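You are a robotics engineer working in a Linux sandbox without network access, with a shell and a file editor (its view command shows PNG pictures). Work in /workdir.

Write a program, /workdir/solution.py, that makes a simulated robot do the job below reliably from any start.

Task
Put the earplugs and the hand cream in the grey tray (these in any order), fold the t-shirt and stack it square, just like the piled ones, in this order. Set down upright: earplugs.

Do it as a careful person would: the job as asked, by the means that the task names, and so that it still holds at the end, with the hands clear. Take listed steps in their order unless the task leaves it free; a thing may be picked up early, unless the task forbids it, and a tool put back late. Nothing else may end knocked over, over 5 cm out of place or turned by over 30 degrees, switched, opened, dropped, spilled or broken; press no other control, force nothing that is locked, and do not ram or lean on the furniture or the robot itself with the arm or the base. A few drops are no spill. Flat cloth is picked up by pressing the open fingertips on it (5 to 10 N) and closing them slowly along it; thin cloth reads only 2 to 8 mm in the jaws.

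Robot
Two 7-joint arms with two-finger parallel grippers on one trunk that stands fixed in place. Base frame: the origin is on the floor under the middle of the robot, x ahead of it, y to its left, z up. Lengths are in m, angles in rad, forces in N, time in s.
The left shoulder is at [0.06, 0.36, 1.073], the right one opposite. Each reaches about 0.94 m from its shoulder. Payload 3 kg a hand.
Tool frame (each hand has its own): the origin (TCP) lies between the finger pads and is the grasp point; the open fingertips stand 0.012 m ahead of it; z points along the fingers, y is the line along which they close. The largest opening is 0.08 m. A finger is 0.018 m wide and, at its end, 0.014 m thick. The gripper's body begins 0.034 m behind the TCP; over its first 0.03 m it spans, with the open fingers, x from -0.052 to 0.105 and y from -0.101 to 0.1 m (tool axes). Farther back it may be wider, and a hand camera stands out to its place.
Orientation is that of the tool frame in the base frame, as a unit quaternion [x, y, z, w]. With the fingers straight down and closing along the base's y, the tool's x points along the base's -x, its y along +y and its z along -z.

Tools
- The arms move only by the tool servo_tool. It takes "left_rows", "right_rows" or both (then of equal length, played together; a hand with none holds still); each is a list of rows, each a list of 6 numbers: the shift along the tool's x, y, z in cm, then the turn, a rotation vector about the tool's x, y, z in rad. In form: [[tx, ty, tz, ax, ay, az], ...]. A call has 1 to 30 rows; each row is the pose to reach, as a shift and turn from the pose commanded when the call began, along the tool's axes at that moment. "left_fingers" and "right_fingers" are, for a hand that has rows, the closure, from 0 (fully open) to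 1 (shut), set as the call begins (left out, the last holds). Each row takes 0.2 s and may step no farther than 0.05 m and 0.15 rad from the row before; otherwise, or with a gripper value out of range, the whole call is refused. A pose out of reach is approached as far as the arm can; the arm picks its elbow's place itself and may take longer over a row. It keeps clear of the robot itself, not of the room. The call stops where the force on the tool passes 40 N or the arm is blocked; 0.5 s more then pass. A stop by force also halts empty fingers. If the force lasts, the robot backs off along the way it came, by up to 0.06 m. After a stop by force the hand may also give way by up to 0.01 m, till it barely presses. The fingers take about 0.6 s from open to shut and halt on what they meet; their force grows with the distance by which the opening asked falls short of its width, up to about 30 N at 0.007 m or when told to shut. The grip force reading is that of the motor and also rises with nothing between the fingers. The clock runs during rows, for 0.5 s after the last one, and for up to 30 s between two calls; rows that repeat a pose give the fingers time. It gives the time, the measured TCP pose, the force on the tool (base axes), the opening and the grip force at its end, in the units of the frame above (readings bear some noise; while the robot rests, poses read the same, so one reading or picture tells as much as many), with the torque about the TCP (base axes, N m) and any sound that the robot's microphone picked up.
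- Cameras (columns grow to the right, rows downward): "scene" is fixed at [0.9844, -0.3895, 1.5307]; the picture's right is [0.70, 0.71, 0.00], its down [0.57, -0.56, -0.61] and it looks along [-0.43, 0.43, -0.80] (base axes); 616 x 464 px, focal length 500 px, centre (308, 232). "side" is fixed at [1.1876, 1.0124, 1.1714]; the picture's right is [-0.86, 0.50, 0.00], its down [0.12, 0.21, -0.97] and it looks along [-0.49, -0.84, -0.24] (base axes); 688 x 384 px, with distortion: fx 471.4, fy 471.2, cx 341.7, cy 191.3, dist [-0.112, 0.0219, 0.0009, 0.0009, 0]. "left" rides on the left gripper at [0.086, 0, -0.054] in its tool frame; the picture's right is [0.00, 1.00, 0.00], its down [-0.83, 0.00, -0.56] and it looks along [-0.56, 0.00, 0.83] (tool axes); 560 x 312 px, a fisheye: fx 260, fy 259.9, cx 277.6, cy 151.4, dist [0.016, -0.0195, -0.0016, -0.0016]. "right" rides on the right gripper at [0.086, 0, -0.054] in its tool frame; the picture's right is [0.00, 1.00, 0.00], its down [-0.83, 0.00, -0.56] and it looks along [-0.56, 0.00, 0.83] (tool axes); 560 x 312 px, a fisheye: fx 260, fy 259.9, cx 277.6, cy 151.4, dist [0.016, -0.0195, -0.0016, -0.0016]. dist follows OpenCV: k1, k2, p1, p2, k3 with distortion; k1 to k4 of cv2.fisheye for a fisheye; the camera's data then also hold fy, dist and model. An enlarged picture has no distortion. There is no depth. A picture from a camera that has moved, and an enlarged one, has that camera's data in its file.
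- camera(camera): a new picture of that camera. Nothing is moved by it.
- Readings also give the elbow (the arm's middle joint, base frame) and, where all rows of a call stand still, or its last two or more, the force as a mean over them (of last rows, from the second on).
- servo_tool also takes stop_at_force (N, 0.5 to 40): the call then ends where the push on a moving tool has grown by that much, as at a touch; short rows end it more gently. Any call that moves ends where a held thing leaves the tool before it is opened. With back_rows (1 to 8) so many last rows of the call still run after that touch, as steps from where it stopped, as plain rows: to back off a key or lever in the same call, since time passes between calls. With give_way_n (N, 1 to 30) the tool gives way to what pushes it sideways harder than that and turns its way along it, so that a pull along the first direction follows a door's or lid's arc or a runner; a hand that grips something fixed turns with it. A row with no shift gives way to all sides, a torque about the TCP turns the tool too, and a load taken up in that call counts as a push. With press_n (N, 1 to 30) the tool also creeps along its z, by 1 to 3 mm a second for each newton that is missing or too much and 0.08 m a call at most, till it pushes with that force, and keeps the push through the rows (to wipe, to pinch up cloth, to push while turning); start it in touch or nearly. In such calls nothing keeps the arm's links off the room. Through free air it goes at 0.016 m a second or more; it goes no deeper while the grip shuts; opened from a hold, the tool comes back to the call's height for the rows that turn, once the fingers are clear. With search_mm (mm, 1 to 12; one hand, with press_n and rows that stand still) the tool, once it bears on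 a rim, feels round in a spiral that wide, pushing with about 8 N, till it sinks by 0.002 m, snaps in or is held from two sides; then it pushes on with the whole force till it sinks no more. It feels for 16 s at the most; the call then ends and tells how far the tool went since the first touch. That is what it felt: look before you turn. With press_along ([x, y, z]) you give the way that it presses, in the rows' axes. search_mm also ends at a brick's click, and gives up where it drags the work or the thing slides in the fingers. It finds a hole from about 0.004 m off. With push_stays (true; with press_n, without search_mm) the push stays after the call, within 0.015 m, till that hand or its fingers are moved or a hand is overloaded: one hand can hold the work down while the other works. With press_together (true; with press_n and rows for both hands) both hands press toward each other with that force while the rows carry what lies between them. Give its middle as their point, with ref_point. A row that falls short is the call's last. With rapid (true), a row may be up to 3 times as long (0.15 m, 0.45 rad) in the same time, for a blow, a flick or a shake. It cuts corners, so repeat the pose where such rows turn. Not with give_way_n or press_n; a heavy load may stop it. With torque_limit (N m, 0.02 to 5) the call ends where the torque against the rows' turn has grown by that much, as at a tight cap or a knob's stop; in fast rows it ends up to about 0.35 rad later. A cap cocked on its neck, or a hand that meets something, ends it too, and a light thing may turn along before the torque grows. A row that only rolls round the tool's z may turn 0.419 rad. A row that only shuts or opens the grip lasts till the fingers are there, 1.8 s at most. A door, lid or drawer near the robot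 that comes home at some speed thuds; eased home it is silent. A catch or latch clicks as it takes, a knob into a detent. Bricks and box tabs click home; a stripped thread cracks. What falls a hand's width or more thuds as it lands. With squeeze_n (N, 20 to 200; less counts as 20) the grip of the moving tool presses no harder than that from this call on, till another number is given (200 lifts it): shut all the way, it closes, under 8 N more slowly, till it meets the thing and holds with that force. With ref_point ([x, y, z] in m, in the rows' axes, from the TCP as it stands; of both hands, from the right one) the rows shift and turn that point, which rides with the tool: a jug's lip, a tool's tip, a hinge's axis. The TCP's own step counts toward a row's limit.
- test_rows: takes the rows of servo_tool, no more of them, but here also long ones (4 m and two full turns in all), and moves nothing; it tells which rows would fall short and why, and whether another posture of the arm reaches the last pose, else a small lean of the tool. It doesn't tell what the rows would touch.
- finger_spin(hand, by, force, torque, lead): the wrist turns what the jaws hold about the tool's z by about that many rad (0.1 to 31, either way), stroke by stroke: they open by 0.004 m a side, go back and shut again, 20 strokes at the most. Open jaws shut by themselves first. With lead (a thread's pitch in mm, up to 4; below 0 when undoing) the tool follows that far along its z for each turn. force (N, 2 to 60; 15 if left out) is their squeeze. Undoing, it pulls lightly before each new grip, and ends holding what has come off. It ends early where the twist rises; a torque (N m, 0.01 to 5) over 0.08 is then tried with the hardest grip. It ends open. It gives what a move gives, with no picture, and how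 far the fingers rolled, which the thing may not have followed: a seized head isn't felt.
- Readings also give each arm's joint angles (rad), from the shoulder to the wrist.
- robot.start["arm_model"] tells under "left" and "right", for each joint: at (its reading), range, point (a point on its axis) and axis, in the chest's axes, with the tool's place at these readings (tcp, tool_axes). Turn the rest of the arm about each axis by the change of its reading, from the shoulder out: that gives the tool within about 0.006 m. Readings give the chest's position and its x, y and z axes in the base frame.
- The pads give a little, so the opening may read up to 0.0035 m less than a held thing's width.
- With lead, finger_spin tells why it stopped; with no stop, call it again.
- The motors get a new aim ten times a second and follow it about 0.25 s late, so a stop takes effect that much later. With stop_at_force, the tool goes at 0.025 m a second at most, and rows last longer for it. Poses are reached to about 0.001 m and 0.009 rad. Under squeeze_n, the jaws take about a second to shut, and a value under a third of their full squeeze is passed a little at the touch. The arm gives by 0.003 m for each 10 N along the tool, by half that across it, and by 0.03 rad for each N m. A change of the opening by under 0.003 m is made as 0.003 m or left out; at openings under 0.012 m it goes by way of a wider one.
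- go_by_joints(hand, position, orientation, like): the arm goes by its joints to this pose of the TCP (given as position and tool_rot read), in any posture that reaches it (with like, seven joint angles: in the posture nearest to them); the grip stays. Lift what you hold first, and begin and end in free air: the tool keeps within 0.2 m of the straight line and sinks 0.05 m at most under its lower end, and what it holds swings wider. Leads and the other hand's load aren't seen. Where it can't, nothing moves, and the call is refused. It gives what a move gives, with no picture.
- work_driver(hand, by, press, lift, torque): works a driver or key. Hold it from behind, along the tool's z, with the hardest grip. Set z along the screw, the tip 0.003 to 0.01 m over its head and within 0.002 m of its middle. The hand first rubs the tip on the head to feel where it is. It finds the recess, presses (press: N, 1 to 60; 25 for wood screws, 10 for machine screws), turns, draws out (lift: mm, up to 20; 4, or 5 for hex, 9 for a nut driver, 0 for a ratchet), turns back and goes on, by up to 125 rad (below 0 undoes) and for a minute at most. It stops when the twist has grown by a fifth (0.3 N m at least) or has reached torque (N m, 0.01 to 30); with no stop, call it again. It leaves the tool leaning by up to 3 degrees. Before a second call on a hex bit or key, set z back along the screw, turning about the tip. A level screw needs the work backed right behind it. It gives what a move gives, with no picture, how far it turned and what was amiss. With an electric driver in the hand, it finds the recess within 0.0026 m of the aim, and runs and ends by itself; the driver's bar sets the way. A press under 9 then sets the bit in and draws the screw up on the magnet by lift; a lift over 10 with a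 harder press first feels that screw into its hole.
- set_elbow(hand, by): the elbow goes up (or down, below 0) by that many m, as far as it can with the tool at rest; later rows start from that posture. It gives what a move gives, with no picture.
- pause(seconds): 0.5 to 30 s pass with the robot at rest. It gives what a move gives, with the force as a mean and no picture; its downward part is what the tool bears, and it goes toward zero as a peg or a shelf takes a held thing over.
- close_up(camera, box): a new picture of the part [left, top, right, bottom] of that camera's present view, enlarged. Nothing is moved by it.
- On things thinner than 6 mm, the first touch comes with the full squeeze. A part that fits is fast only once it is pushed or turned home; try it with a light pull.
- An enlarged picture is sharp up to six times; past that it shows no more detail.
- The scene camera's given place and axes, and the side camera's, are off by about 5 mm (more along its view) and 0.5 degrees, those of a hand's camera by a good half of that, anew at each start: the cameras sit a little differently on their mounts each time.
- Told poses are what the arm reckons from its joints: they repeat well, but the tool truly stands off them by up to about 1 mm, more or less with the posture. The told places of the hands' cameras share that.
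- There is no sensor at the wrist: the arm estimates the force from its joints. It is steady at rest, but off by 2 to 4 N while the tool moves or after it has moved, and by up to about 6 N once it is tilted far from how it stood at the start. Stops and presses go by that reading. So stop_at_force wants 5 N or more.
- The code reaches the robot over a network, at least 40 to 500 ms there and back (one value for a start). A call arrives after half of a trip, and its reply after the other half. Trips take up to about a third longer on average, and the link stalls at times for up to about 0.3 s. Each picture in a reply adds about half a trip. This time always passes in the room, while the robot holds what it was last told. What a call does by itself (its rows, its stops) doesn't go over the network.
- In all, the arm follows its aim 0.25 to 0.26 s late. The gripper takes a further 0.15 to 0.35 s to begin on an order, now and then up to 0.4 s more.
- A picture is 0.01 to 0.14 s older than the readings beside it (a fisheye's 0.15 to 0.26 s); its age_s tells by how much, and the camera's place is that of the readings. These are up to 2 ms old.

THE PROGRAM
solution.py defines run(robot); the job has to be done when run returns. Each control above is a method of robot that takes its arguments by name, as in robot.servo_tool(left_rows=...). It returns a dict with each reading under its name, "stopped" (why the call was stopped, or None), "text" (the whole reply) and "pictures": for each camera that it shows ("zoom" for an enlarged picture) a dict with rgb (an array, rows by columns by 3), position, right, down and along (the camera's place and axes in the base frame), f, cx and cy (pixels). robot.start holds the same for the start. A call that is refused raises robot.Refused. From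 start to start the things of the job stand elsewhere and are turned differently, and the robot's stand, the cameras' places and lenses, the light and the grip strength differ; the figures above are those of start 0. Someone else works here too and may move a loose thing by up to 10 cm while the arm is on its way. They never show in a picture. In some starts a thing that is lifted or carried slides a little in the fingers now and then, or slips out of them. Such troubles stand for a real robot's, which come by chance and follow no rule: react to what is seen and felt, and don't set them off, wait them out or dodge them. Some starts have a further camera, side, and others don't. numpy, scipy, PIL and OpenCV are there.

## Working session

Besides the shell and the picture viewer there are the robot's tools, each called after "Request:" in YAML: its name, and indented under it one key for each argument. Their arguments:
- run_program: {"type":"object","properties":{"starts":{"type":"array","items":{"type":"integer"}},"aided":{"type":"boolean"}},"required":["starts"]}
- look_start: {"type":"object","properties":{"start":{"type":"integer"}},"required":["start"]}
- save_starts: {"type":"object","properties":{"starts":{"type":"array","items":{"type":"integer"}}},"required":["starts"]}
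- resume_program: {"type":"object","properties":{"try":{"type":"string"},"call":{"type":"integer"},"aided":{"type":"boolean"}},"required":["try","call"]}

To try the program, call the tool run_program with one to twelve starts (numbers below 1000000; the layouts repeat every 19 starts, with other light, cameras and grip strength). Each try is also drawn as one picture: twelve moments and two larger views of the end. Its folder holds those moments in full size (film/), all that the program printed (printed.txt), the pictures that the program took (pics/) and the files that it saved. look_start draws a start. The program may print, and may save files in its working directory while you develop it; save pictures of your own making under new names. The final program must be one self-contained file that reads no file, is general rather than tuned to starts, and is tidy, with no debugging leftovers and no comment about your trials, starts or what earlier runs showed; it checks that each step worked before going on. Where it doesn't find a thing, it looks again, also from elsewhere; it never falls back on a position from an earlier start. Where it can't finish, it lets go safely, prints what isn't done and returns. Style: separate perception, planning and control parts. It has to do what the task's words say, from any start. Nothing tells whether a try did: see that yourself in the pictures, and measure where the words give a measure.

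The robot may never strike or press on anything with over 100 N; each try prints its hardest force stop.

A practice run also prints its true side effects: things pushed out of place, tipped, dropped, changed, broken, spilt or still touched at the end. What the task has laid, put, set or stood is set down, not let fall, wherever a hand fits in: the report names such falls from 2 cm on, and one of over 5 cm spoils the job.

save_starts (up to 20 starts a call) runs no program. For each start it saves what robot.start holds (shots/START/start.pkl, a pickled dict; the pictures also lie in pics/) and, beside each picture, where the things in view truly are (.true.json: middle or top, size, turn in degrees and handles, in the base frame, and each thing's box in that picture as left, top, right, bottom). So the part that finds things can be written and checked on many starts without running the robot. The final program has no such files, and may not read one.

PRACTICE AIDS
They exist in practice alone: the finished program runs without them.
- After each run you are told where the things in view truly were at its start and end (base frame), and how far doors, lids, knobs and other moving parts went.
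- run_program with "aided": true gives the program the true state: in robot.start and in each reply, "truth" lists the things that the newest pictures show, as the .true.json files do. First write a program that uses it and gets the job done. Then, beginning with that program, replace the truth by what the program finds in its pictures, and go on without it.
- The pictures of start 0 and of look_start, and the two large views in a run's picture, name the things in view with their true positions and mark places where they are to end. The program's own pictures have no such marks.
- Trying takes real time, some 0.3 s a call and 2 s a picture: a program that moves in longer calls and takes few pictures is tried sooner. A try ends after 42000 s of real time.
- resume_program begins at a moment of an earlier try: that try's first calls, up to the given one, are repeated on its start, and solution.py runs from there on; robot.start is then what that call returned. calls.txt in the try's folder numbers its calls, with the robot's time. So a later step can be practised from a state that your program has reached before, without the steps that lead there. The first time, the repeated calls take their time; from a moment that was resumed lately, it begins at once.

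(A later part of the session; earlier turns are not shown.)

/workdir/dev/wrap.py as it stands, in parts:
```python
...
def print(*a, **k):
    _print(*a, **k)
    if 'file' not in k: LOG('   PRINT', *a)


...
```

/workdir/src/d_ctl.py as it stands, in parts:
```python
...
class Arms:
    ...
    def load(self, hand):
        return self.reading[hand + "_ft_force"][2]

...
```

```bash
cd /workdir && cat src/a_base.py src/c_plan.py src/d_ctl.py
```

```text
"""Put two jars into a tray, then fold a t-shirt and stack it on a pile of folded ones.

The shirt is spread by its cuffs, turned over by its hem, folded in half by its shoulders and
folded in thirds as it is laid on the pile. That takes both hands and a clear table, so the tray
is slid aside and the pile is slid within reach of both arms; both are put back afterwards.

Lengths are in metres, in the base frame; angles on the table are in degrees from x towards y.
"""
from collections import namedtuple
from contextlib import contextmanager, suppress

import cv2
import numpy as np
from scipy.optimize import least_squares
from scipy.spatial.transform import Rotation

HANDS = ("left", "right")
SHOULDER = {"left": np.array([0.06, 0.36, 1.073]), "right": np.array([0.06, -0.36, 1.073])}
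FINGERTIP = 0.012
FULL_OPENING = 0.08

Pose = namedtuple("Pose", "point axes")
Place = namedtuple("Place", "centre angle")
Bench = namedtuple("Bench", "z front left")
Jar = namedtuple("Jar", "name colour bands radius height grip slot turn tilt plain")
Lie = namedtuple("Lie", "centre angle tip")
Box = namedtuple("Box", "place length width")
Outline = namedtuple("Outline", "map find_ends reaches tolerance notch")
Corner = namedtuple("Corner", "point turn inward index")
Swing = namedtuple("Swing", "rows pace poses")

# bands: heights between which the side is coloured; grip: height of the grasp;
# slot: preferred place along the tray; turn: the hand's yaw against the tray when setting down;
# tilt: how far to raise it from its side for it to stand; plain: coloured all over, with both ends alike.
JARS = (Jar("hand cream", "green", ((0.002, 0.030),), 0.026, 0.030,
            grip=0.022, slot=-0.015, turn=-90, tilt=52, plain=True),
        Jar("earplugs", "orange", ((0.005, 0.017), (0.026, 0.034), (0.039, 0.047)), 0.0225, 0.047,
            grip=0.037, slot=0.046, turn=0, tilt=66, plain=False))
TRAY_LENGTH, TRAY_WIDTH, TRAY_HEIGHT, TRAY_WALL = 0.167, 0.096, 0.025, 0.004
ROUGH_BENCH_HEIGHT = 0.74
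ROUGH_PILE_HEIGHT = 0.035


class Trouble(Exception):
    """A step did not work."""


# ------------------------------------------------------------------------------------ geometry

def unit(angle):
    angle = np.radians(angle)
    return np.stack([np.cos(angle), np.sin(angle)], -1)


def heading(vector):
    vector = np.asarray(vector)
    return np.degrees(np.arctan2(vector[..., 1], vector[..., 0]))


def wrap(angle, period=360):
    return (angle + period / 2) % period - period / 2


def cross(a, b):
    return a[..., 0] * b[..., 1] - a[..., 1] * b[..., 0]


def distance(a, b):
    return np.linalg.norm(np.subtract(a, b), axis=-1)


def lifted(xy, z):
    xy = np.asarray(xy, float)
    return np.concatenate([xy, np.full(xy.shape[:-1] + (1,), z)], -1)


def spot(place, along, across):
    """The point that lies so far along and to the left of a place."""
    along, across = np.asarray(along)[..., None], np.asarray(across)[..., None]
    return place.centre + along * unit(place.angle) + across * unit(place.angle + 90)


def local(place, points):
    """The inverse of spot: distances along and to the left."""
    offset = np.asarray(points) - place.centre
    return offset @ unit(place.angle), offset @ unit(place.angle + 90)


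def rectangle(place, length, width):
    return spot(place, np.array([1, -1, -1, 1]) * length / 2, np.array([1, 1, -1, -1]) * width / 2)


# ------------------------------------------------------------------------------------ planning

EASY_STRETCH, FULL_STRETCH = 0.69, 0.705
MIDDLE_YAW = {"left": -55, "right": 55}
PILE_GYRATION = (0.125, 0.145, 0.165)
PUSH_CREEP = 0.25
EASY_JOINTS = [0, 0.3, 0, 1.8, 0, 1.2, 0]


def tool_axes(angles):
    """The axes of a hand from its lean about x and y and its yaw, in radians."""
    turn = Rotation.from_rotvec([*angles[:2], 0]) * Rotation.from_euler("z", angles[2])
    return turn.as_matrix() @ np.diag([-1.0, 1, -1])


def tool_angles(hand, axes):
    """The inverse of tool_axes, with the yaw counted the way round that this wrist can turn."""
    lean = np.arccos(np.clip(-axes[2, 2], -1, 1)) * unit(heading(axes[:, 2]) - 90)
    yaw = heading(tool_axes([*lean, 0]).T @ axes[:, 0] * [1, -1, 1])
    return np.append(lean, np.radians(wrap(yaw - MIDDLE_YAW[hand]) + MIDDLE_YAW[hand]))


def pose(xy, z, yaw=0, tilt=0, toward=None):
    """A hand pointing down, turned by yaw, its fingers leaning by tilt toward a heading."""
    lean = tilt * unit((yaw if toward is None else toward) - 90)
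    return Pose(lifted(xy, z), tool_axes(np.radians([*lean, yaw])))


def shifted(start, by):
    return Pose(start.point + by, start.axes)


def raised(start, by):
    return shifted(start, (0, 0, by))


def stretch(hand, target):
    """The distance from the shoulder to the wrist's centre at a pose."""
    flange = target.point - 0.2104 * target.axes[:, 2] - SHOULDER[hand]
    axial = flange @ target.axes[:, 2]
    return np.hypot(axial, np.linalg.norm(flange - axial * target.axes[:, 2]) - 0.088)


def reaching(hand, xy, z, yaw=None, tilt=0, limit=EASY_STRETCH):
    """A pose that leans away from the shoulder by tilt, or as much more as it takes to get there."""
    outward = heading(xy - SHOULDER[hand][:2])
    poses = [pose(xy, z, outward if yaw is None else yaw, lean, outward) for lean in range(tilt, 90, 2)]
    stretches = np.array([stretch(hand, target) for target in poses])
    return poses[np.argmax(stretches <= max(limit, stretches.min() + 0.002))]


def abreast(x, y, z, half_span, tilt=0, yaws=(-90, 90)):
    """Both hands side by side, as when they hold up a cloth."""
    return {hand: reaching(hand, np.array([x, y + side * half_span]), z, yaw, tilt)
            for hand, side, yaw in zip(HANDS, (1, -1), yaws)}


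def in_line(middle, angle, z, half_span, tilt=0):
    """Both hands on a line; the angle points from the right hand to the left one."""
    return {"left": reaching("left", middle + half_span * unit(angle), z, angle - 180, tilt, 0.70),
            "right": reaching("right", middle - half_span * unit(angle), z, angle, tilt, 0.70)}


def fingertips_at(target, gap):
    """The pose that has the lower edge of its fingertips a gap above the target's point."""
    lean = np.arccos(np.clip(-target.axes[2, 2], -1, 1))
    height = FINGERTIP * np.cos(lean) + 0.009 * np.sin(lean)
    return shifted(target, np.append(-FINGERTIP * target.axes[:2, 2], gap + height))


def plan_tracks(starts, legs, step):
    """The poses of each hand, row by row. A leg is a Swing or just the poses to go to."""
    paces = {"even": lambda s: s, "soft": lambda s: (1 - np.cos(np.pi * s)) / 2,
             "start": lambda s: 1 - np.cos(np.pi * s / 2), "stop": lambda s: np.sin(np.pi * s / 2)}
    legs = [leg if isinstance(leg, Swing) else Swing(None, "even", leg) for leg in legs]
    tracks = {hand: [starts[hand]] for hand in HANDS if any(hand in leg.poses for leg in legs)}
    for rows, pace, poses in legs:
        ends = {hand: np.array([[*point, *tool_angles(hand, axes)] for point, axes in (track[-1], poses.get(hand, track[-1]))])
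                for hand, track in tracks.items()}
        rows = rows or 1 + int(max(max(distance(a[:3], b[:3]) / step, distance(a[3:], b[3:]) / 0.14) for a, b in ends.values()))
        for hand, (start, end) in ends.items():
            way = start + np.outer(paces[pace](np.arange(1, rows + 1) / rows), end - start)
            tracks[hand] += [Pose(row[:3], tool_axes(row[3:])) for row in way]
    return tracks


def in_tray(jar, centre, tray):
    along, across = local(tray, centre)
    return abs(along) < TRAY_LENGTH / 2 - jar.radius + 0.01 and abs(across) < TRAY_WIDTH / 2 - jar.radius + 0.01


def plan_slot(jar, tray, other, other_centre):
    """The place in the tray where a jar and the fingers fit, with the hand's yaw as its angle."""
    along, across = Grid((-0.052, 0.053), (-0.016, 0.017), 0.002).points.reshape(-1, 2).T
    fingers = 0.02 if jar.turn else 0
    other_along, other_across = local(tray, other_centre)
    room = np.min([TRAY_LENGTH / 2 - TRAY_WALL - abs(along) - jar.radius - fingers,
                   TRAY_WIDTH / 2 - TRAY_WALL - abs(across) - jar.radius,
                   np.hypot((abs(along - other_along) - fingers).clip(0), across - other_across) - jar.radius - other.radius], 0)
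    best = np.argmax(room.clip(None, 0.011) - 0.02 * np.hypot(along - jar.slot, across))
    return Place(spot(tray, along[best], across[best]), tray.angle + jar.turn)


def plan_jar_move(centre, slot, z, obstacles):
    """The poses to take a standing jar and to set it down, with the open fingers well clear."""
    best, best_cost = None, np.inf
    for yaw in range(-135, 76, 15):
        for tilt in range(0, 31, 5):
            poses = pose(centre, z, yaw, tilt), pose(slot.centre, z, slot.angle, tilt)
            if max(stretch("left", target) for target in poses) <= FULL_STRETCH:
                fingers = centre + np.outer([-0.05, 0.05], unit(yaw + 90))
                room = distance(obstacles[:, None], fingers).min(initial=0.035)
                cost = tilt / 1500 + abs(yaw - slot.angle) / 30000 - room
                if cost < best_cost:
                    best, best_cost = poses, cost
                break
    return best


def plan_tray_hold(tray, jars):
    """The point of a long wall, as distances along and across the tray, that is clear of the jars."""
    def cost(point):
        inner_finger = spot(tray, point[0], point[1] / 2)
        room = min(distance(inner_finger, place.centre) - jar.radius for jar, place in jars.items())
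        return 0.02 * (point[0] - point[1]) - min(room, 0.02)

    return min(((along, side * (TRAY_WIDTH - TRAY_WALL) / 2) for along in np.linspace(-0.062, 0.02, 9) for side in (1, -1)), key=cost)


def misplacement(place, goal):
    """How far a place is from a goal, with 6 degrees counting as much as a centimetre."""
    return max(distance(place.centre, goal.centre), abs(wrap(place.angle - goal.angle)) / 600)


def plan_drag(pile, goal, bench, left_limit):
    """Where to press on the pile and the curve to drag that point along, as places of the finger.

    The pile turns about the finger as a trailer does. Curves are tried for several spreads of its
    friction, and the shortest one that ends at the goal's angle for all of them is taken.
    """
    start = pile.place
    pins = np.array([(0, 0)] + [(0.11 * size * a, 0.08 * size * b) for size in (0.3, 0.6, 1)
                                for a in (-1, 0, 1) for b in (-1, 0, 1) if a or b])
    bends = Grid((-0.36, 0.37), (-0.36, 0.37), 0.04).points.reshape(-1, 2)
    pins, bends = np.repeat(pins, len(bends), 0), np.tile(bends, (len(pins), 1))
    first, last = spot(start, *pins.T), spot(goal, *pins.T)
    s = np.linspace(0, 1, 25)[:, None, None]
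    curves = first + s * (last - first) + 2 * s * (1 - s) * bends
    arm, bearing = np.linalg.norm(pins, axis=1), heading(pins)
    angles = [np.full((len(PILE_GYRATION), len(pins)), float(start.angle))]
    for step in np.diff(curves, axis=0):
        lever = arm[:, None] * unit(angles[-1] + bearing)
        angles.append(angles[-1] + np.degrees(cross(lever, step) / (np.square(PILE_GYRATION)[:, None] + arm ** 2)))
    miss = np.mean(wrap(angles[-1] - goal.angle) ** 2, 0)
    angles = np.array(angles)[:, 1]
    centres = curves - arm[:, None] * unit(angles + bearing)
    sweep = centres[..., 1] + abs(unit(angles)[..., ::-1]) @ [pile.length / 2, pile.width / 2]
    excess = [distance(curves, SHOULDER["right"][:2]) - 0.785,
              bench.front + 0.03 - curves[..., 0],
              min(bench.front + 0.07, start.centre[0]) - centres[..., 0],
              min(start.centre[1], goal.centre[1]) - 0.1 - centres[..., 1],
              sweep - np.maximum(left_limit, np.maximum(sweep[0], sweep[-1]))]
    length = distance(curves[1:], curves[:-1]).sum(0)
    best = np.argmin(miss / 36 + length / 0.12 + arm / 0.2 + 400 * np.clip(excess, 0, None).max(1).sum(0))
    count = int(length[best] / 0.02) + 3
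    way = np.r_[0, np.cumsum(distance(curves[1:, best], curves[:-1, best]))] + 1e-6 * np.arange(len(s))
    x, y, angle = (np.interp(np.linspace(0, way[-1], count), way, values)
                   for values in (*curves[:, best].T, angles[:, best]))
    return [Place(np.array(point), turn - angle.mean()) for *point, turn in zip(x, y, angle)]


def plan_push(pile, goal, way):
    """The places that two fingers pass as they push the pile by its rim, and where it stops.

    The way is the push's angle to the pile: 0 from its lower end, -90 from its left side. The pile
    follows like a cart. How sharply it turns is set by the fingers' offset from its middle and by
    the slant of their push, which also makes them creep along the rim.
    """
    depth, breadth = (pile.width, pile.length) if way else (pile.length, pile.width)

    def course(offset, first_slant, last_slant, length, steps=16):
        slants = np.linspace(first_slant, last_slant, steps)
        offsets = offset + PUSH_CREEP * np.r_[0, np.cumsum(slants)] * length / steps
        turns = np.degrees(-(offsets[1:] + slants * depth / 2) / PILE_GYRATION[1] ** 2 * length / steps)
        angles = pile.place.angle + way + np.r_[0, np.cumsum(turns)]
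        headings = angles[1:] - turns / 2
        moves = (unit(headings) + slants[:, None] * unit(headings + 90)) * length / steps
        places = Place(pile.place.centre + np.cumsum(np.vstack([[0, 0], moves]), 0), angles)
        return Place(spot(places, -depth / 2 - 0.012, offsets), angles), Place(places.centre[-1], angles[-1] - way)

    def misfit(plan):
        fingers, end = course(*plan)
        overreach = max(distance(fingers.centre, SHOULDER["right"][:2]).max() - 0.78, 0)
        return [*(end.centre - goal.centre) / 0.01, wrap(end.angle - goal.angle) / 8, overreach / 0.002,
                *plan[:3] / [0.15, 0.5, 0.5]]

    most = np.array([breadth / 2 - 0.08, 0.4, 0.4, 0.5])
    plan = least_squares(misfit, [0, 0, 0, 0.1], bounds=(most * [-1, -1, -1, 0], most), x_scale=most).x
    fingers, end = course(*plan, int(plan[3] / 0.015) + 2)
    return [Place(*place) for place in zip(*fingers)], end


# ------------------------------------------------------------------------------------- control

class Arms:
    """Moves the two hands and keeps the latest readings."""

    def __init__(self, robot):
        self.robot, self.reading = robot, robot.start

    def pose(self, hand):
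        return Pose(np.array(self.reading[hand + "_position"], float),
                    Rotation.from_quat(self.reading[hand + "_tool_rot"]).as_matrix())

    def opening(self, hand):
        return self.reading[hand + "_opening"]

    def load(self, hand):
        return self.reading[hand + "_ft_force"][2]

    def _servo(self, rows, openings, options):
        call = {hand + "_rows": hand_rows for hand, hand_rows in rows.items()}
        call.update({hand + "_fingers": float(np.clip(1 - opening / FULL_OPENING, 0, 1))
                     for hand, opening in (openings or {}).items() if hand in rows})
        try:
            self.reading = self.robot.servo_tool(**call, **options)
        except self.robot.Refused as refusal:
            raise Trouble(f"a move was refused: {refusal}") from refusal
        return self.reading["stopped"]

    def move(self, *legs, openings=None, step=0.048, **options):
        """Follow the legs. Tells whether a touch that was felt for ended the move."""
        tracks = plan_tracks({hand: self.pose(hand) for hand in HANDS}, legs, step)
        for first in range(0, len(next(iter(tracks.values()))) - 1, 30):
            rows = {}
            for hand, track in tracks.items():
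                base = track[first]
                rows[hand] = [[*(100 * (point - base.point) @ base.axes).tolist(),
                               *Rotation.from_matrix(base.axes.T @ axes).as_rotvec().tolist()]
                              for point, axes in track[first + 1:first + 31]]
            rapid = any(distance(a.point, b.point) > 0.0495 or Rotation.from_matrix(a.axes.T @ b.axes).magnitude() > 0.148
                        for track in tracks.values() for a, b in zip(track[first:first + 30], track[first + 1:]))
            stopped = self._servo(rows, openings, dict(options, rapid=True) if rapid else options)
            if stopped and "stop_at_force" in options:
                return True
            if stopped:
                raise Trouble(f"a move was stopped: {stopped}")
        for hand, track in tracks.items():
            if distance(self.pose(hand).point, track[-1].point) > 0.03:
                raise Trouble(f"the {hand} hand did not get where it should")
        return False

    def gets_to(self, hand, *poses):
        """Try a move that the other arm may be in the way of; the arms keep clear of each other."""
        with suppress(Trouble):
            self.move(*({hand: target} for target in poses))
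        return distance(self.pose(hand).point, poses[-1].point) < 0.004

    def unwind(self, hand):
        """Bring the elbow back above the arm if it has swung aside. The hand must be in free air."""
        if abs(self.reading[hand + "_joint angles"][2]) > 0.45:
            try:
                self.reading = self.robot.go_by_joints(hand=hand, position=self.reading[hand + "_position"],
                                                       orientation=self.reading[hand + "_tool_rot"], like=EASY_JOINTS)
            except self.robot.Refused:
                self.reading = self.robot.set_elbow(hand=hand, by=0.3)

    def stay(self, hands, rows=1, openings=None, **options):
        self._servo({hand: [[0.0] * 6] * rows for hand in hands}, openings, options)

    def set_fingers(self, hands, opening, **options):
        self.stay(hands, openings={hand: opening for hand in hands}, **options)

    def rise(self, hands, by):
        self.move({hand: raised(self.pose(hand), by) for hand in hands})

    def lower(self, hand, z, slack=0.008):
        """Go straight down to a height or a touch. Tells whether the hand came that near to the height."""
        for force in (5, 9):
            here = self.pose(hand)
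            self.move({hand: raised(here, z - here.point[2])}, step=0.005, stop_at_force=force)
            if self.pose(hand).point[2] < z + slack:
                return True
        return False

    def release(self, hands, opening, away=(0, 0, 0.08)):
        self.set_fingers(hands, opening)
        self.move({hand: shifted(self.pose(hand), away) for hand in hands})

    def touch_down(self, hands, force):
        """Creep down until each hand presses on what lies under it."""
        for _ in range(8):
            self.stay(hands, 3, press_n=force)
            if min(self.load(hand) for hand in hands) > force - 2.5:
                return
        raise Trouble("nothing was felt under the fingers")

    def pinch(self, targets, opening=0.04, thickness=0.004, force=7):
        """Press the open fingertips on cloth at the targets and close them along it."""
        contacts = {hand: fingertips_at(target, thickness) for hand, target in targets.items()}
        self.move(*({hand: raised(contact, gap) for hand, contact in contacts.items()} for gap in (0.05, 0.016, 0.005, 0)),
                  openings={hand: opening for hand in targets})
        self.touch_down(list(targets), force)
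        self.set_fingers(list(targets), 0, press_n=force, squeeze_n=200)

    def unpinch(self, hands, opening, shift, force=6):
        """Set pinched cloth down and open the fingers along it, which irons out the pinched fold."""
        self.touch_down(hands, force)
        self.move({hand: shifted(self.pose(hand), shift) for hand in hands},
                  openings={hand: opening for hand in hands}, step=0.012, press_n=force)
        self.rise(hands, 0.08)

    def drag(self, hand, places, top):
        """Press on a thing whose top is about that high and slide it. Tells the height felt."""
        start = pose(places[0].centre, top + FINGERTIP, places[0].angle)
        self.move(*({hand: raised(start, gap)} for gap in (0.07, 0.025, 0.01)), openings={hand: 0.02})
        self.touch_down([hand], 6)
        z = self.pose(hand).point[2]
        self.move(*({hand: pose(place.centre, z, place.angle)} for place in places[1:]), press_n=10)
        self.rise([hand], 0.08)
        return z - FINGERTIP

    def push(self, hand, places, z):
        """Push a thing along the table with the open fingers, their tips just above the height z."""
        places = [places[0]._replace(centre=spot(places[0], back, 0)) for back in (-0.04, -0.022, -0.008)] + places
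        poses = [fingertips_at(pose(place.centre, z, place.angle, 4), 0.005) for place in places]
        self.move(*({hand: raised(poses[0], gap)} for gap in (0.1, 0.025, 0.008, 0)), openings={hand: FULL_OPENING})
        self.move(*({hand: target} for target in poses[1:]), stop_at_force=20)
        here = self.pose(hand)
        back = shifted(here, np.append(0.035 * here.axes[:2, 0], 0.005))
        self.move({hand: back}, {hand: raised(back, 0.1)})
```

```bash
cd /workdir && cat src/b_see.py
```

```text
# ---------------------------------------------------------------------------------- perception

class Picture:
    """A hand camera's picture, as maps that are positive where a colour shows."""

    def __init__(self, data, opening, z, mount_shift=(0, 0, 0)):
        self.data = data
        self.axes = np.array([data["right"], data["down"], data["along"]], float)
        self.eye = data["position"] + np.asarray(mount_shift) @ self.axes
        rgb = data["rgb"].astype(np.float32) + 3
        self.maps = {"seen": self._clear_view(opening).astype(np.float32), "rgb": rgb}
        table = self.sample("rgb", lifted(Grid((0.56, 1.1), (-0.9, 0.5), 0.01).points, z)).reshape(-1, 3)
        table = table[np.isfinite(table[:, 0])]
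        if len(table) < 20:
            table = rgb.reshape(-1, 3)
        white = np.median(table[table.sum(1) >= np.percentile(table.sum(1), 70)], 0)
        red, green, blue = np.moveaxis(rgb / white, -1, 0)
        self.maps["blue"] = np.minimum(blue - 1.45 * red, blue - 1.1 * green)
        self.maps["orange"] = np.minimum.reduce([red - 1.12 * green, red - 1.22 * blue, 3 * green - red])
        self.maps["green"] = np.minimum(green - 1.35 * red, green - 1.2 * blue)
        self.maps["light"] = (red + green + blue) / 3

    def _clear_view(self, opening):
        """The pixels that lie inside the lens circle and are not hidden by the fingers."""
        data = self.data
        rows, columns = np.indices(data["rgb"].shape[:2])
        u, v = (columns - data["cx"]) / data["f"], (rows - data["cy"]) / data["f"]
        between_fingers = (abs(u) < 4 * opening - 0.06) & (v < 0.48)
        return (np.hypot(u, v) < 1.04) & ((v < 0.2) | between_fingers) & (rows > 0)

    def pixels(self, points):
        data = self.data
        x, y, z = np.moveaxis((points - self.eye) @ self.axes.T, -1, 0)
        radius = np.hypot(x, y) + 1e-9
        angle = np.minimum(np.arctan2(radius, z), 1.3)
        scale = angle * np.polyval([*data["dist"][::-1], 1], angle ** 2) / radius
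        return data["cx"] + data["f"] * x * scale, data["cy"] + data["fy"] * y * scale

    def sample(self, name, points):
        """A map's values at a two-dimensional array of points; nan where they are out of view."""
        u, v = (c.astype(np.float32) for c in self.pixels(points))
        values = cv2.remap(self.maps[name].astype(np.float32), u, v, cv2.INTER_LINEAR)
        values[cv2.remap(self.maps["seen"], u, v, cv2.INTER_LINEAR) < 0.99] = np.nan
        return values

    def shadow(self, points, z):
        """Where points appear on the level plane at height z."""
        offset = points - self.eye
        return (self.eye + offset * (z - self.eye[2]) / offset[..., 2:])[..., :2]


class Grid:
    """A raster over a part of the table, with x along its rows and y down its columns."""

    def __init__(self, xs, ys, cell):
        self.origin, self.cell = np.array([xs[0], ys[0]]), cell
        self.points = np.stack(np.meshgrid(np.arange(*xs, cell), np.arange(*ys, cell)), -1)
        self.x, self.y = self.points[..., 0], self.points[..., 1]

    @classmethod
    def around(cls, centre, reach, cell):
        return cls((centre[0] - reach, centre[0] + reach), (centre[1] - reach, centre[1] + reach), cell)

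    def view(self, pictures, name, z):
        """A map seen from above; the nearest camera counts most."""
        total, weights = 0, 1e-12
        for picture in pictures:
            values = picture.sample(name, lifted(self.points, z))
            weight = np.isfinite(values) * np.exp(-distance(self.points, picture.eye[:2]) / 0.06)
            total, weights = total + weight * np.nan_to_num(values), weights + weight
        return np.where(weights > 1e-11, total / weights, np.nan)

    def hull(self, points):
        """The mask of the points' convex hull."""
        corners = cv2.convexHull(np.round((points - self.origin) / self.cell * 16).astype(np.int32))
        return cv2.fillConvexPoly(np.zeros(self.x.shape, np.uint8), corners, 1, shift=4) > 0

    def _disc(self, size):
        return cv2.getStructuringElement(cv2.MORPH_ELLIPSE, (int(size / self.cell) | 1,) * 2)

    def opened(self, mask, size):
        return cv2.morphologyEx(mask.astype(np.uint8), cv2.MORPH_OPEN, self._disc(size)) > 0

    def grown(self, mask, by):
        return cv2.dilate(mask.astype(np.uint8), self._disc(2 * by)) > 0

    def outlines(self, mask, least_area):
        """The anticlockwise outlines of a mask's patches, largest first."""
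        found = cv2.findContours(mask.astype(np.uint8), cv2.RETR_EXTERNAL, cv2.CHAIN_APPROX_NONE)[0]
        found = [self.origin + self.cell * contour[::-1, 0] for contour in found]
        return sorted((line for line in found if area(line) > least_area), key=area, reverse=True)


def area(outline):
    return cross(outline, np.roll(outline, -1, 0)).sum() / 2


def bounding_box(outline):
    centre, (length, width), angle = cv2.minAreaRect(outline.astype(np.float32))
    if width > length:
        length, width, angle = width, length, angle + 90
    return Box(Place(np.array(centre), wrap(angle, 180)), length, width)


def climb(score, start, steps, rounds=5):
    """The parameters near start with the best score, by a search with halving steps."""
    best, top = np.array(start, float), score(start)
    moves = np.vstack([np.diag(steps), -np.diag(steps)])
    for _ in range(rounds):
        for _ in range(20):
            scores = [score(best + move) for move in moves]
            if max(scores) <= top:
                break
            best, top = best + moves[np.argmax(scores)], max(scores)
        moves = moves / 2
    return best


def find_mount_shift(picture, tool):
    """How far the camera sits from its told place, in its own axes, going by the open pads."""
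    pads = tool.point + np.array([[0.0007, side * FULL_OPENING / 2, 0.0176] for side in (-1, 1)]) @ tool.axes.T
    value = picture.data["rgb"].max(2).astype(np.float32)
    value /= np.percentile(value[100:200], 90)
    seen = []
    for side, u, v in zip((-1, 1), *picture.pixels(pads)):
        left, top = int(u) - 55 + 12 * side, int(v) - 25
        window = cv2.resize(value[top:top + 80, left:left + 110], None, fx=4, fy=4)
        dark = cv2.morphologyEx((window < 0.33).astype(np.uint8), cv2.MORPH_OPEN, np.ones((25, 25), np.uint8))
        count, labels, stats, _ = cv2.connectedComponentsWithStats(dark)
        if count < 2:
            return None
        pad = labels == 1 + np.argmax(stats[1:, cv2.CC_STAT_AREA])
        inner = np.flatnonzero(pad.any(0))[0 if side > 0 else -1]
        tip = np.median(pad.take(inner + side * np.arange(50, 90, 4), 1, mode="clip").argmax(0))
        seen.append([left + inner / 4, top + tip / 4])

    def misfit(shift):
        return np.transpose(picture.pixels(pads - shift @ picture.axes)).ravel() - np.ravel(seen)

    fit = least_squares(misfit, np.zeros(3), x_scale=0.001)
    return fit.x if abs(fit.fun).max() < 1.5 and np.linalg.norm(fit.x) < 0.015 else None


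def find_bench(pictures, z):
    """The table's front and left edges: long straight steps from its bright top to the floor."""
    grid = Grid((0.4, 0.85), (-0.3, 0.9), 0.002)
    light = grid.view(pictures, "light", z)
    rise = np.nan_to_num(light[:, 4:] - light[:, :-4]).clip(-0.15, 0.15).mean(0)
    front = grid.x[0, 2 + middle_of_peak(rise)]
    fall = np.nan_to_num(light[:-4] - light[4:]).clip(-0.15, 0.15)[:, grid.x[0] > front].mean(1)
    left = grid.y[2 + middle_of_peak(fall), 0]
    return Bench(z, front, left) if min(rise.max(), fall.max()) > 0.04 else None


def middle_of_peak(values):
    return np.argmax(np.convolve(values, [1, 2, 3, 2, 1], "same"))


def bench_grid(bench, cell):
    return Grid((bench.front + 0.004, 1.1), (-1.05, bench.left - 0.004), cell)


def find_bare_spot(pictures, bench):
    """The bare spot near the left arm that lies farthest from every thing on the table."""
    grid = bench_grid(bench, 0.005)
    taken = grid.opened(~(grid.view(pictures, "light", bench.z) > 0.8), 0.015)
    room = cv2.distanceTransform((~taken).astype(np.uint8), cv2.DIST_L2, 3) * grid.cell
    handy = (grid.x > bench.front + 0.03) & (grid.y < bench.left - 0.03)
    handy &= distance(grid.points, SHOULDER["left"][:2]) < 0.76
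    return grid.points.reshape(-1, 2)[np.argmax(room * handy)]


def jar_skin(jar):
    """Points on the coloured parts of a jar, from its middle, and their normals scaled by area."""
    cell = 0.002
    around = unit(np.arange(0, 360, np.degrees(cell / jar.radius)))
    heights = np.concatenate([np.arange(low + cell / 2, high, cell) for low, high in jar.bands])
    lid = Grid.around((0, 0), jar.radius, cell).points.reshape(-1, 2)
    lid = lid[distance(lid, 0) < jar.radius]
    ends = [1, 0] if jar.plain else [1]
    points = np.vstack([lifted(lid, end * jar.height) for end in ends] + [lifted(jar.radius * around, z) for z in heights])
    normals = np.vstack([lifted(0 * lid, 2 * end - 1) for end in ends] + [lifted(around, 0)] * len(heights))
    return points - [0, 0, jar.height / 2], normals * cell ** 2


def find_jar(picture, bench, jar, known=None):
    """How a jar lies, or None: it is tipped by 0, 90 or 180 degrees, its lid toward the angle.

    Where it is known how it lay before, only its place is found anew.
    """
    grid, middle = bench_grid(bench, 0.002), bench.z + jar.height / 2
    behind = picture.shadow(lifted(grid.points, middle), bench.z)
    on_bench = (behind[..., 0] > bench.front) & (behind[..., 1] < bench.left - 0.01)
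    mask = grid.grown(grid.opened((grid.view([picture], jar.colour, middle) > 0.01) & on_bench, 0.004), 0.006)
    boxes = [bounding_box(patch) for patch in grid.outlines(mask, jar.radius ** 2)]
    boxes = [box for box in boxes if box.width > 0.018 and box.length < 0.16]
    points, normals = jar_skin(jar)
    period = 180 if jar.plain else 360

    def agreement(tip, x, y, angle=0):
        """How much of the jar's colour would show where it is seen, and how much in all."""
        turn = Rotation.from_euler("yz", (tip, angle), degrees=True).as_matrix()
        skin = points @ turn.T + (x, y, bench.z + jar.radius if tip == 90 else middle)
        sight = picture.eye - skin
        shown = ((normals @ turn.T * sight).sum(1) / distance(sight, 0) ** 3).clip(0)
        return shown @ np.nan_to_num(picture.sample(jar.colour, skin[None])[0] / 0.12).clip(-1, 1), shown.sum()

    def fit(tip, *start):
        return tip, *climb(lambda place: agreement(tip, *place)[0], start, [0.006, 0.006, 12][:len(start)], 4)

    for centre in (box.place.centre for box in boxes[:2]):
        best = fit(known.tip, *centre, known.angle) if known else fit(0, *centre)
        if not known and (jar.plain or np.divide(*agreement(*best)) < 0.75):
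            fits = [best, *(fit(90, *centre, angle) for angle in range(0, period, 45)),
                    *(fit(180, *centre + 0.01 * unit(angle)) for angle in range(0, 360, 90) if not jar.plain)]
            note("fits", [round(agreement(*lie)[0] / agreement(*best)[0], 2) for lie in fits])
            best = max(fits, key=lambda lie: agreement(*lie)[0] * (0.95 if lie[0] else 1))
        note("jar", jar.name, np.array(best), np.divide(*agreement(*best)))
        if np.divide(*agreement(*best)) > 0.25:
            return Lie(np.array(best[1:3]), wrap(best[3], period) if best[0] == 90 else 0, best[0])
    return None


def fit_box(picture, guess, kind, foot, top, resize=False):
    """Fit a box that stands between two heights to its outline; also gives the share that fits."""
    (centre, angle), length, width = guess
    for reach in kind.reaches:
        offsets = np.arange(-reach, reach, 0.001)
        slopes, misses, in_view = [], [], 0
        for side, (depth, span) in enumerate([(length, width), (width, length)] * 2):
            edge = Place(centre + unit(angle + 90 * side) * depth / 2, angle + 90 * side)
            stations = np.linspace(-0.42, 0.42, 19)
            stations = span * stations[abs(stations) >= kind.notch * (side == 0)]
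            faces_camera = local(edge, picture.eye[:2])[0] > 0
            points = lifted(spot(edge, offsets[None], stations[:, None]), foot if faces_camera else top)
            for station, profile in zip(stations, picture.sample(kind.map, points)):
                in_view += np.isfinite(profile[abs(offsets) < 0.006]).all()
                ends = kind.find_ends(profile)
                if len(ends):
                    slopes.append([*unit(edge.angle), -station, resize * (1 - side % 2) / 2, resize * (side % 2) / 2])
                    misses.append(min(offsets[ends] + 0.0005, key=abs))
        if len(misses) < 18:
            return guess, 0
        slopes, misses, weights = np.array(slopes), np.array(misses), np.ones(len(misses))
        for _ in range(15):
            change = np.linalg.solve(slopes.T * weights @ slopes + 1e-6 * np.eye(5), slopes.T * weights @ misses)
            weights = 1 / (1 + ((slopes @ change - misses) / kind.tolerance) ** 2)
        centre, angle = centre + change[:2], angle + np.degrees(change[2])
        length, width = length + change[3], width + change[4]
    return Box(Place(centre, angle), length, width), (weights > 0.3).sum() / max(in_view, 32)


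def best_fit(picture, guesses, kind, foot, top):
    """The best of the fits from several guesses, or None if none is good."""
    best, best_share = None, 0.55
    for guess in guesses:
        box, share = fit_box(picture, guess, kind, foot, top)
        if share > best_share:
            best, best_share = box, share
        if share > 0.8:
            break
    return best


def variations(box, shift):
    centre, angle = box.place
    changes = [(0, 0), (0, 20), (0, -20)] + [(shift * unit(way), 0) for way in (0, 90, 180, 270)]
    return [box._replace(place=Place(centre + move, angle + turn)) for move, turn in changes]


def cloth_ends(blue):
    """Where cloth gives way to something else along a profile."""
    return [i for i in np.flatnonzero((blue[:-1] > 0) & (blue[1:] <= 0))
            if (blue[max(i - 8, 0):i] > 0).all() and not (blue[i + 1:i + 8] > 0).any()]


def wall_ends(light):
    """Where a dark wall gives way to the table along a profile."""
    step = np.nan_to_num((light[5:] - light[:-5]) * (light[:-5] < 0.8 * light[5:]) * (light[5:] > 0.55))
    return [np.argmax(step) + 2] if step.max() > 0.1 else []


PILE_OUTLINE = Outline("blue", cloth_ends, reaches=(0.07, 0.045, 0.03, 0.02), tolerance=0.004, notch=0.28)
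TRAY_OUTLINE = Outline("light", wall_ends, reaches=(0.035, 0.02, 0.01), tolerance=0.002, notch=0)


def find_tray(picture, bench):
    """The tray's place, or None."""
    grid = bench_grid(bench, 0.002)
    coloured = np.any([grid.view([picture], name, bench.z) > 0 for name in ("blue", "orange", "green")], 0)
    dark = (grid.view([picture], "light", bench.z) < 0.58) & ~grid.grown(grid.opened(coloured, 0.006), 0.01)
    guesses = [guess for patch in grid.outlines(grid.grown(dark, 0.006), 0.004)[:3]
               for guess in variations(Box(bounding_box(patch).place, TRAY_LENGTH, TRAY_WIDTH), 0.03)]
    tray = best_fit(picture, guesses, TRAY_OUTLINE, bench.z, bench.z + TRAY_HEIGHT)
    return tray and tray.place._replace(angle=wrap(tray.place.angle, 180))


def cloth_outlines(pictures, bench, height, grid=None, pile=None):
    """The outlines of the blue cloth, seen at a height above the table, without the pile."""
    grid = grid or Grid((bench.front - 0.05, 1.15), (-1.05, 0.6), 0.002)
    mask = grid.view(pictures, "blue", bench.z + height) > 0
    if pile:
        top = lifted(rectangle(pile.place, pile.length + 0.04, pile.width + 0.02), bench.z + ROUGH_PILE_HEIGHT)
        seen = [picture.shadow(top, bench.z + height) for picture in pictures[-1:]]
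        mask &= ~grid.hull(np.vstack([top[:, :2], *seen]))
    return grid.outlines(grid.opened(mask, 2.5 * grid.cell), 0.01)


def follow_pile(picture, bench, guess, height=ROUGH_PILE_HEIGHT):
    """A pile of known size near where it is expected, or None."""
    return best_fit(picture, variations(guess, 0.07), PILE_OUTLINE, bench.z + 0.008, bench.z + height)


def find_pile(picture, bench):
    """The pile: the patch of cloth that fills a rectangle. Its angle points to the collar."""
    for outline in cloth_outlines([picture], bench, ROUGH_PILE_HEIGHT):
        place, length, width = bounding_box(outline)
        if area(outline) > 0.85 * length * width and 0.2 < width and length < 0.45:
            along, across = local(place, outline)
            middle = along[abs(across) < 0.02]
            if middle.max() + middle.min() > 0:
                place = place._replace(angle=wrap(place.angle + 180))
            pile, share = fit_box(picture, Box(place, length, width), PILE_OUTLINE,
                                  bench.z + 0.008, bench.z + ROUGH_PILE_HEIGHT, resize=True)
            if share > 0.6:
                return pile
    return None


def evenly(outline, spacing=0.002):
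    """An outline, lightly smoothed, with evenly spaced points."""
    smooth = np.mean([np.roll(outline, shift, 0) for shift in range(-2, 3)], 0)
    closed = np.vstack([smooth, smooth[:1]])
    way = np.r_[0, np.cumsum(distance(closed[1:], closed[:-1]))]
    stations = np.arange(0, way[-1], spacing)
    return np.stack([np.interp(stations, way, closed[:, axis]) for axis in (0, 1)], -1)


def corners(line, scale, least_turn):
    """The convex corners of an evenly spaced outline, judged over legs of the given length."""
    leg = max(2, round(scale / distance(line[0], line[1])))
    before, after = line - np.roll(line, leg, 0), np.roll(line, -leg, 0) - line
    turn = wrap(heading(after) - heading(before))
    peak = np.max([np.roll(turn, shift) for shift in range(-leg, leg + 1)], 0)
    return [Corner(line[i], turn[i], heading(before[i]) + turn[i] / 2 + 90, i)
            for i in np.flatnonzero((turn >= peak) & (turn > least_turn))]


def corner_pairs(line, found, shortest, longest):
    """Pairs of corners on the side facing the robot, with the outline's depth between them."""
    for left in found:
        for right in found:
            span = right.point - left.point
            if shortest < np.linalg.norm(span) < longest and abs(wrap(heading(span) + 90)) < 30:
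                place = Place((left.point + right.point) / 2, wrap(heading(span) + 90))
                between = np.roll(line, -left.index, 0)[:(right.index - left.index) % len(line)]
                yield place, np.linalg.norm(span), local(place, between)[0]


def find_cuffs(outline):
    """The two cuffs of the dropped shirt: the corner nearest to the robot and the one beside it."""
    line = evenly(outline, 0.001)
    blunt = corners(line, 0.03, 55)
    if not blunt:
        return None
    first = min(blunt, key=lambda corner: corner.point[0])
    beside = [corner for corner in corners(line, 0.009, 30) if 0.07 < distance(corner.point, first.point) < 0.16]
    if not beside:
        return None
    return sorted([first, max(beside, key=lambda corner: corner.turn)], key=lambda corner: -corner.point[1])


def find_hem(outline):
    """The straight edge that faces the robot: the place of its middle and its length."""
    line = evenly(outline)
    edges = [(place, length) for place, length, depth in corner_pairs(line, corners(line, 0.04, 50), 0.38, 0.56)
             if abs(depth).max() < 0.025]
    return min(edges, key=lambda edge: edge[0].centre[0], default=None)


def find_collar(outline):
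    """The place midway between the collar's two tips, with the angle that points down the shirt."""
    line = evenly(outline)
    necks = [place for place, _, depth in corner_pairs(line, corners(line, 0.02, 25), 0.12, 0.19)
             if 0.007 < depth.max() < 0.06 and depth.min() > -0.006]
    return min(necks, key=lambda place: place.centre[0], default=None)


def extent(outline, place, across, band=0.006):
    """How far along a place the outline begins and ends at a distance to its left."""
    along, side = local(place, outline)
    along = along[abs(side - across) < band]
    return (along.min(), along.max()) if len(along) else (np.nan, np.nan)


def find_laid_hem(pictures, bench, y):
    """How far ahead the hem lies while the hands hold the rest of the shirt above it."""
    grid = Grid((bench.front - 0.04, 0.7), (y - 0.2, y + 0.2), 0.002)
    blue = grid.view(pictures, "blue", bench.z + 0.004)
    ends = [np.flatnonzero((row[:-1] <= 0) & (row[1:] > 0)) for row in blue]
    ends = [grid.x[0, found[-1]] for found in ends if len(found)]
    hem = np.median(ends) if len(ends) > 20 else bench.front
    return hem if hem > bench.front + 0.004 else bench.front - 0.02


def find_print(pictures, outline, z):
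    """The place of the white lettering on the shirt's chest, or None."""
    grid = Grid.around(outline.mean(0), 0.25, 0.002)
    inside = ~grid.grown(~grid.hull(outline), 0.035)
    white = grid.opened(grid.view(pictures, "light", z) > 0.75, 0.004) & inside
    patches = grid.outlines(grid.grown(white, 0.01), 0.004)
    if not patches:
        return None
    place = bounding_box(patches[0]).place
    return place._replace(angle=wrap(place.angle + 90, 180))
```

```bash
cd /workdir && cat dev/wrap.py dev/r_tip.py dev/r_full.py dev/ed.py; ls runs | tail -5
```

```text
# ---- DEV WRAPPER
import time as _time, traceback as _tb, sys as _sys, pickle as _pk, base64 as _b64


def LOG(*a):
    with open('log.txt', 'a') as f:
        print(*a, file=f)


def note(*a):
    with np.printoptions(precision=3, suppress=True, linewidth=200):
        LOG('   #', *[round(x, 4) if isinstance(x, float) else x for x in a])


_print = print
def print(*a, **k):
    _print(*a, **k)
    if 'file' not in k: LOG('   PRINT', *a)


class Spy:
    def __init__(s, robot, n=0):
        s.r, s.start, s.Refused, s.n, s.cpu = robot, robot.start, robot.Refused, n, _time.process_time()

    def __getattr__(s, name):
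        def call(**a):
            cpu = _time.process_time() - s.cpu
            rep = getattr(s.r, name)(**a)
            s.n += 1
            fr, who = _sys._getframe(1), []
            while fr and len(who) < 3:
                if fr.f_code.co_name not in ('_servo', '<listcomp>', '<genexpr>', '<lambda>', '<dictcomp>', 'move', 'stay', 'picture', 'look_from', 'run'): who.append(fr.f_code.co_name)
                fr = fr.f_back
            f = lambda v, n=3: ','.join(f'{x:.{n}f}' for x in v)
            o = f"[{s.n}] {'<'.join(who)} {a.get('camera') or len(a.get('left_rows') or a.get('right_rows') or [])} t={rep.get('time_s')} w={_time.time() % 100000:.0f}" + (f' cpu={cpu:.1f}' if cpu > 0.5 else '')
            for h in HANDS:
                if h + '_rows' in a: o += f" | {h[0]} {f(rep[h + '_position'])} F{f(rep[h + '_ft_force'], 0)} o{rep[h + '_opening'] * 1000:.1f} g{rep[h + '_grip_force']:.0f}" + (' q' + f(rep[h + '_joint angles'], 1) if QLOG else '')
                if a.get('hand') == h: o += f" | {name} {h[0]} {f(rep[h + '_position'])} q{f(rep[h + '_joint angles'], 1)}"
            if rep.get('stopped'): o += ' STOP ' + str(rep['stopped'])[:90]
            if 'camera' in a:
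                for t in rep.get('truth') or []:
                    if 'neck' in t: o += f"\n      T hem {f(t['own_corners'][0])} {f(t['own_corners'][1])} cuff {f(t['own_corners'][2])} {f(t['own_corners'][3])} neck {f(t['neck'])} top {t['top_z']} C {' '.join(f(c[:2]) for c in t['corners'])}"
                    elif 'centre' in t and TRUTH and any(k in t['name'] for k in TRUTH): o += f"\n      T {t['name']} {f(t['centre'])} {t.get('yaw')}"
            LOG(o)
            s.cpu = _time.process_time()
            return rep
        return call


def keep(job, tag, **more):
    state = {k: v for k, v in vars(job).items() if k not in ('robot', 'arms')}
    LOG(f'STATE {tag} {job.robot.n} ' + repr(dict(state, **more)).replace('\n', ' ').replace('np.float64', '').replace('array(', 'np.array('))


def restore(job, state):
    vars(job).update(state)


TRUTH = ('folded',)
QLOG = True
_final_run = run


def run(robot):
    try:
        dev(robot)
    except Exception:
        LOG(_tb.format_exc())
        _print(_tb.format_exc().strip().split("\n")[-1])


def after(name, extra=None):
    inner = getattr(Job, name)
    def outer(job, *a, **k):
        out = inner(job, *a, **k)
        if extra: extra(job)
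        keep(job, name, **({'OUT': out} if out is not None and name != 'see_half' else {}))
        return out
    outer.__code__ = outer.__code__.replace(co_name='run')
    setattr(Job, name, outer)


def scene(job): job.robot.camera(camera='scene')
def top(job):
    c = job.pile.place.centre
    job.look_from(0.42, right=(np.clip(c[0] - 0.1, 0.5, 0.66), max(c[1], -0.68)))
def hooks():
    for n in ('survey', 'fill_tray', 'clear_tray_away', 'spread', 'turn_over', 'fold_in_half', 'see_half', 'fetch_pile', 'return_tray', 'return_pile'): after(n)
    after('take_crease'); after('fold_onto_pile'); after('lies_square')
import os as _os
TRUTH = ('tray', 'earpl', 'cream')
def dev(robot):
    # practice: lay a jar on its side (on the table or in the tray), then let the program recover
    s = int(_os.getcwd().split('start')[-1])
    job = Job(Spy(robot)); arms = job.arms
    job.survey(); keep(job, 'survey')
    jar = JARS[s % 4 == 3]
    rng = np.random.default_rng(s)
    jars, cloth = job.see_jars()
    with job.attempt('set up'):
        if jar is JARS[1]:
            job.put_in_tray(JARS[0], jars, cloth)
            jars, cloth = job.see_jars()
        g = job.pick(jar, jars[jar], reaching('left', jars[jar].centre, job.bench.z + jar.grip, -90))
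        intray = s % 3 == 0
        yaw = rng.uniform(-200, -100)
        xy = spot(job.tray, 0.048 if jar is JARS[1] else rng.uniform(-0.03, 0.03), 0) if intray else np.array([0.72, job.tray.centre[1] - 0.16])
        if intray: yaw = job.tray.angle + rng.choice([-180, -90, -140])
        note('tip', jar.name, intray, yaw)
        arms.move({'left': raised(g, 0.08)}, {'left': pose(xy, job.bench.z + 0.12, yaw)}, {'left': pose(xy, job.bench.z + 0.1, yaw, 76, yaw + 180)})
        arms.lower('left', job.bench.z + (0.065 if intray else 0.05))
        arms.release(['left'], 0.075, (0, 0, 0.1))
    job.fill_tray(); keep(job, 'filled')
    job.clear_tray_away(); keep(job, 'away')
    job.return_tray()
def dev(robot):
    hooks()
    _final_run(Spy(robot))
def sub(p,*pairs):
    p='/workdir/src/'+p; s=open(p).read()
    for a,b in pairs:
        assert s.count(a)==1,(p,a,s.count(a)); s=s.replace(a,b)
    open(p,'w').write(s)
051_start124
051_start126
051_start129
051_start132
051_start146
```

```bash
cd /workdir && ls runs/051_start132 runs/049_start146; grep -rl "let fall" runs/*/*.txt | head -20; for d in runs/04[4-9]_start*; do if [ -s $d/printed.txt ]; then echo "$d: $(head -c 300 $d/printed.txt | tr '\n' '|')"; fi; done
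```

```text
runs/049_start146:
calls.txt
film
film.png
log.txt
pics
printed.txt
solution.py

runs/051_start132:
calls.txt
film
film.png
log.txt
pics
printed.txt
solution.py
runs/044_start63: <run_path>.Trouble: the right hand did not get where it should|
runs/044_start64: <run_path>.Trouble: a move was stopped: stopped in row 22 (right hand): the force on the tool passed its limit at 40 N (the readings are from after the stop); the commanded pose is now the measured one|
runs/044_start65: Looking for the hand cream again: a move was stopped: stopped in row 13 (left hand): the held thing left the tool; the commanded pose is now the measured one|
runs/044_start70: Looking for the hand cream again: a move was stopped: stopped in row 5 (left hand): the held thing left the tool; the commanded pose is now the measured one|
runs/046_start72: An attempt to move the earplugs failed: it is no longer where it was.|
runs/046_start74: An attempt to spread the shirt failed: a move was stopped: stopped in row 17 (left hand): the held thing left the tool; the commanded pose is now the measured one.|An attempt to spread the shirt failed: nothing was felt under the fingers.|Stopped, since it was not possible to spread the shirt. Not d
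runs/046_start78: Stopped, since nothing was felt under the fingers. Not done: fold the t-shirt and stack it; put the tray back; put the pile back.|
runs/046_start79: An attempt to move the earplugs failed: a move was stopped: stopped in row 4 (left hand): the held thing left the tool; the commanded pose is now the measured one.|Stopped, since nothing was felt under the fingers. Not done: fold the t-shirt and stack it; put the tray back; put the pile back.|
runs/046_start81: An attempt to move the hand cream failed: it is no longer where it was.|
runs/046_start83: An attempt to move the earplugs failed: a move was stopped: stopped in row 10 (left hand): the held thing left the tool; the commanded pose is now the measured one.|An attempt to move the earplugs failed: a move was stopped: stopped in row 5 (left hand): the held thing left the tool; the commanded p
runs/048_start84: An attempt to move the earplugs failed: a move was stopped: stopped in row 4 (left hand): the held thing left the tool; the commanded pose is now the measured one.|
runs/048_start93: An attempt to move the hand cream failed: it is no longer where it was.|
runs/048_start94: An attempt to move the hand cream failed: a move was stopped: stopped in row 4 (left hand): the held thing left the tool; the commanded pose is now the measured one.|An attempt to move the earplugs failed: a move was stopped: stopped in row 7 (left hand): the held thing left the tool; the commanded 
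runs/048_start95: An attempt to move the hand cream failed: a move was stopped: stopped in row 4 (left hand): the held thing left the tool; the commanded pose is now the measured one.|
runs/049_start146: An attempt to move the hand cream failed: a move was stopped: stopped in row 8 (left hand): the held thing left the tool; the commanded pose is now the measured one.|Stopped, since the tray or a jar was not found. Not done: fold the t-shirt and stack it; put the tray back; put the pile back.|
runs/049_start97: Not done: the t-shirt is on the pile, but it does not lie square.|
```

```bash
cd /workdir && cat > /tmp/lay.py <<'E'
import json,glob,numpy as np
for s in range(19):
    T={}
    for f in glob.glob(f'shots/{s}/**/*.true.json',recursive=True):
        d=json.load(open(f))
        for t in (d if isinstance(d,list) else d.get('things',[])):
            T.setdefault(t['name'],t)
    if s==0: print(list(T))
    g=lambda k:next(v for n,v in T.items() if k in n)
    try:
        tr,e,c=g('tray'),g('earpl'),g('cream')
    except StopIteration:
        print(s,'?');continue
    a=np.radians(tr['yaw']); a=(a+np.pi/2)%np.pi-np.pi/2; u=np.array([np.cos(a),np.sin(a)])
    tc=np.array(tr['centre'][:2]);ec=np.array(e['centre'][:2]);cc=np.array(c['centre'][:2])
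    sl=tc-0.015*u
    P=np.linspace(cc,sl,20)
    d=np.linalg.norm(P-ec,axis=1)
    print(s,'tray',tc.round(2),round(np.degrees(a)),'cream',cc.round(2),'ear',ec.round(2),'mind %.3f at %d  end %.3f'%(d.min(),d.argmin(),d[-1]))
E
python3 /tmp/lay.py
```

```text
['earplugs', 'grey tray', 'hand cream', 'work t-shirt']Traceback (most recent call last):
  File "/tmp/lay.py", line 15, in <module>
    tc=np.array(tr['centre'][:2]);ec=np.array(e['centre'][:2]);cc=np.array(c['centre'][:2])
                ~~^^^^^^^^^^
KeyError: 'centre'
```

```bash
cd /workdir && python3 - <<'E'
import json,glob
f=glob.glob('shots/0/**/*scene*.true.json',recursive=True)[0]
d=json.load(open(f))
for t in d: print(str(t)[:300])
E
```

```text
time_s
things
```

```bash
cd /workdir && python3 - <<'E'
import json,glob
f=glob.glob('shots/0/**/*scene*.true.json',recursive=True)[0]
d=json.load(open(f))
for t in d['things']: print(str(t)[:300])
E
```

```text
{'name': 'earplugs', 'centre': [0.654, -0.022, 0.763], 'size': [0.045, 0.045, 0.047], 'yaw': -98.0, 'tilt': 0, 'foot_top_z': [0.74, 0.787], 'box': [309, 253, 334, 287]}
{'name': 'grey tray', 'top': [0.703, 0.239, 0.744], 'size': [0.088, 0.158], 'yaw': -80.0}
{'name': 'hand cream', 'centre': [0.748, 0.084, 0.755], 'size': [0.052, 0.052, 0.03], 'yaw': -23.0, 'tilt': 0, 'foot_top_z': [0.74, 0.77], 'box': [383, 254, 413, 286]}
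{'name': 'work t-shirt', 'centre': [0.79, -0.241, 0.757], 'corners': [[0.93, -0.44, 0.742], [0.865, 0.031, 0.749], [0.688, -0.045, 0.741], [0.742, -0.472, 0.749]], 'top_z': 0.814, 'own_corners': [[0.758, -0.388, 0.742], [0.78, -0.382, 0.741], [0.596, -0.181, 0.741], [0.687, -0.274, 0.746]], 'lies_op
{'name': 'grey tray', 'centre': [0.703, 0.239, 0.752], 'size': [0.1, 0.17, 0.025], 'yaw': -80.0, 'tilt': 0, 'foot_top_z': [0.74, 0.765], 'box': [379, 176, 479, 251]}
```

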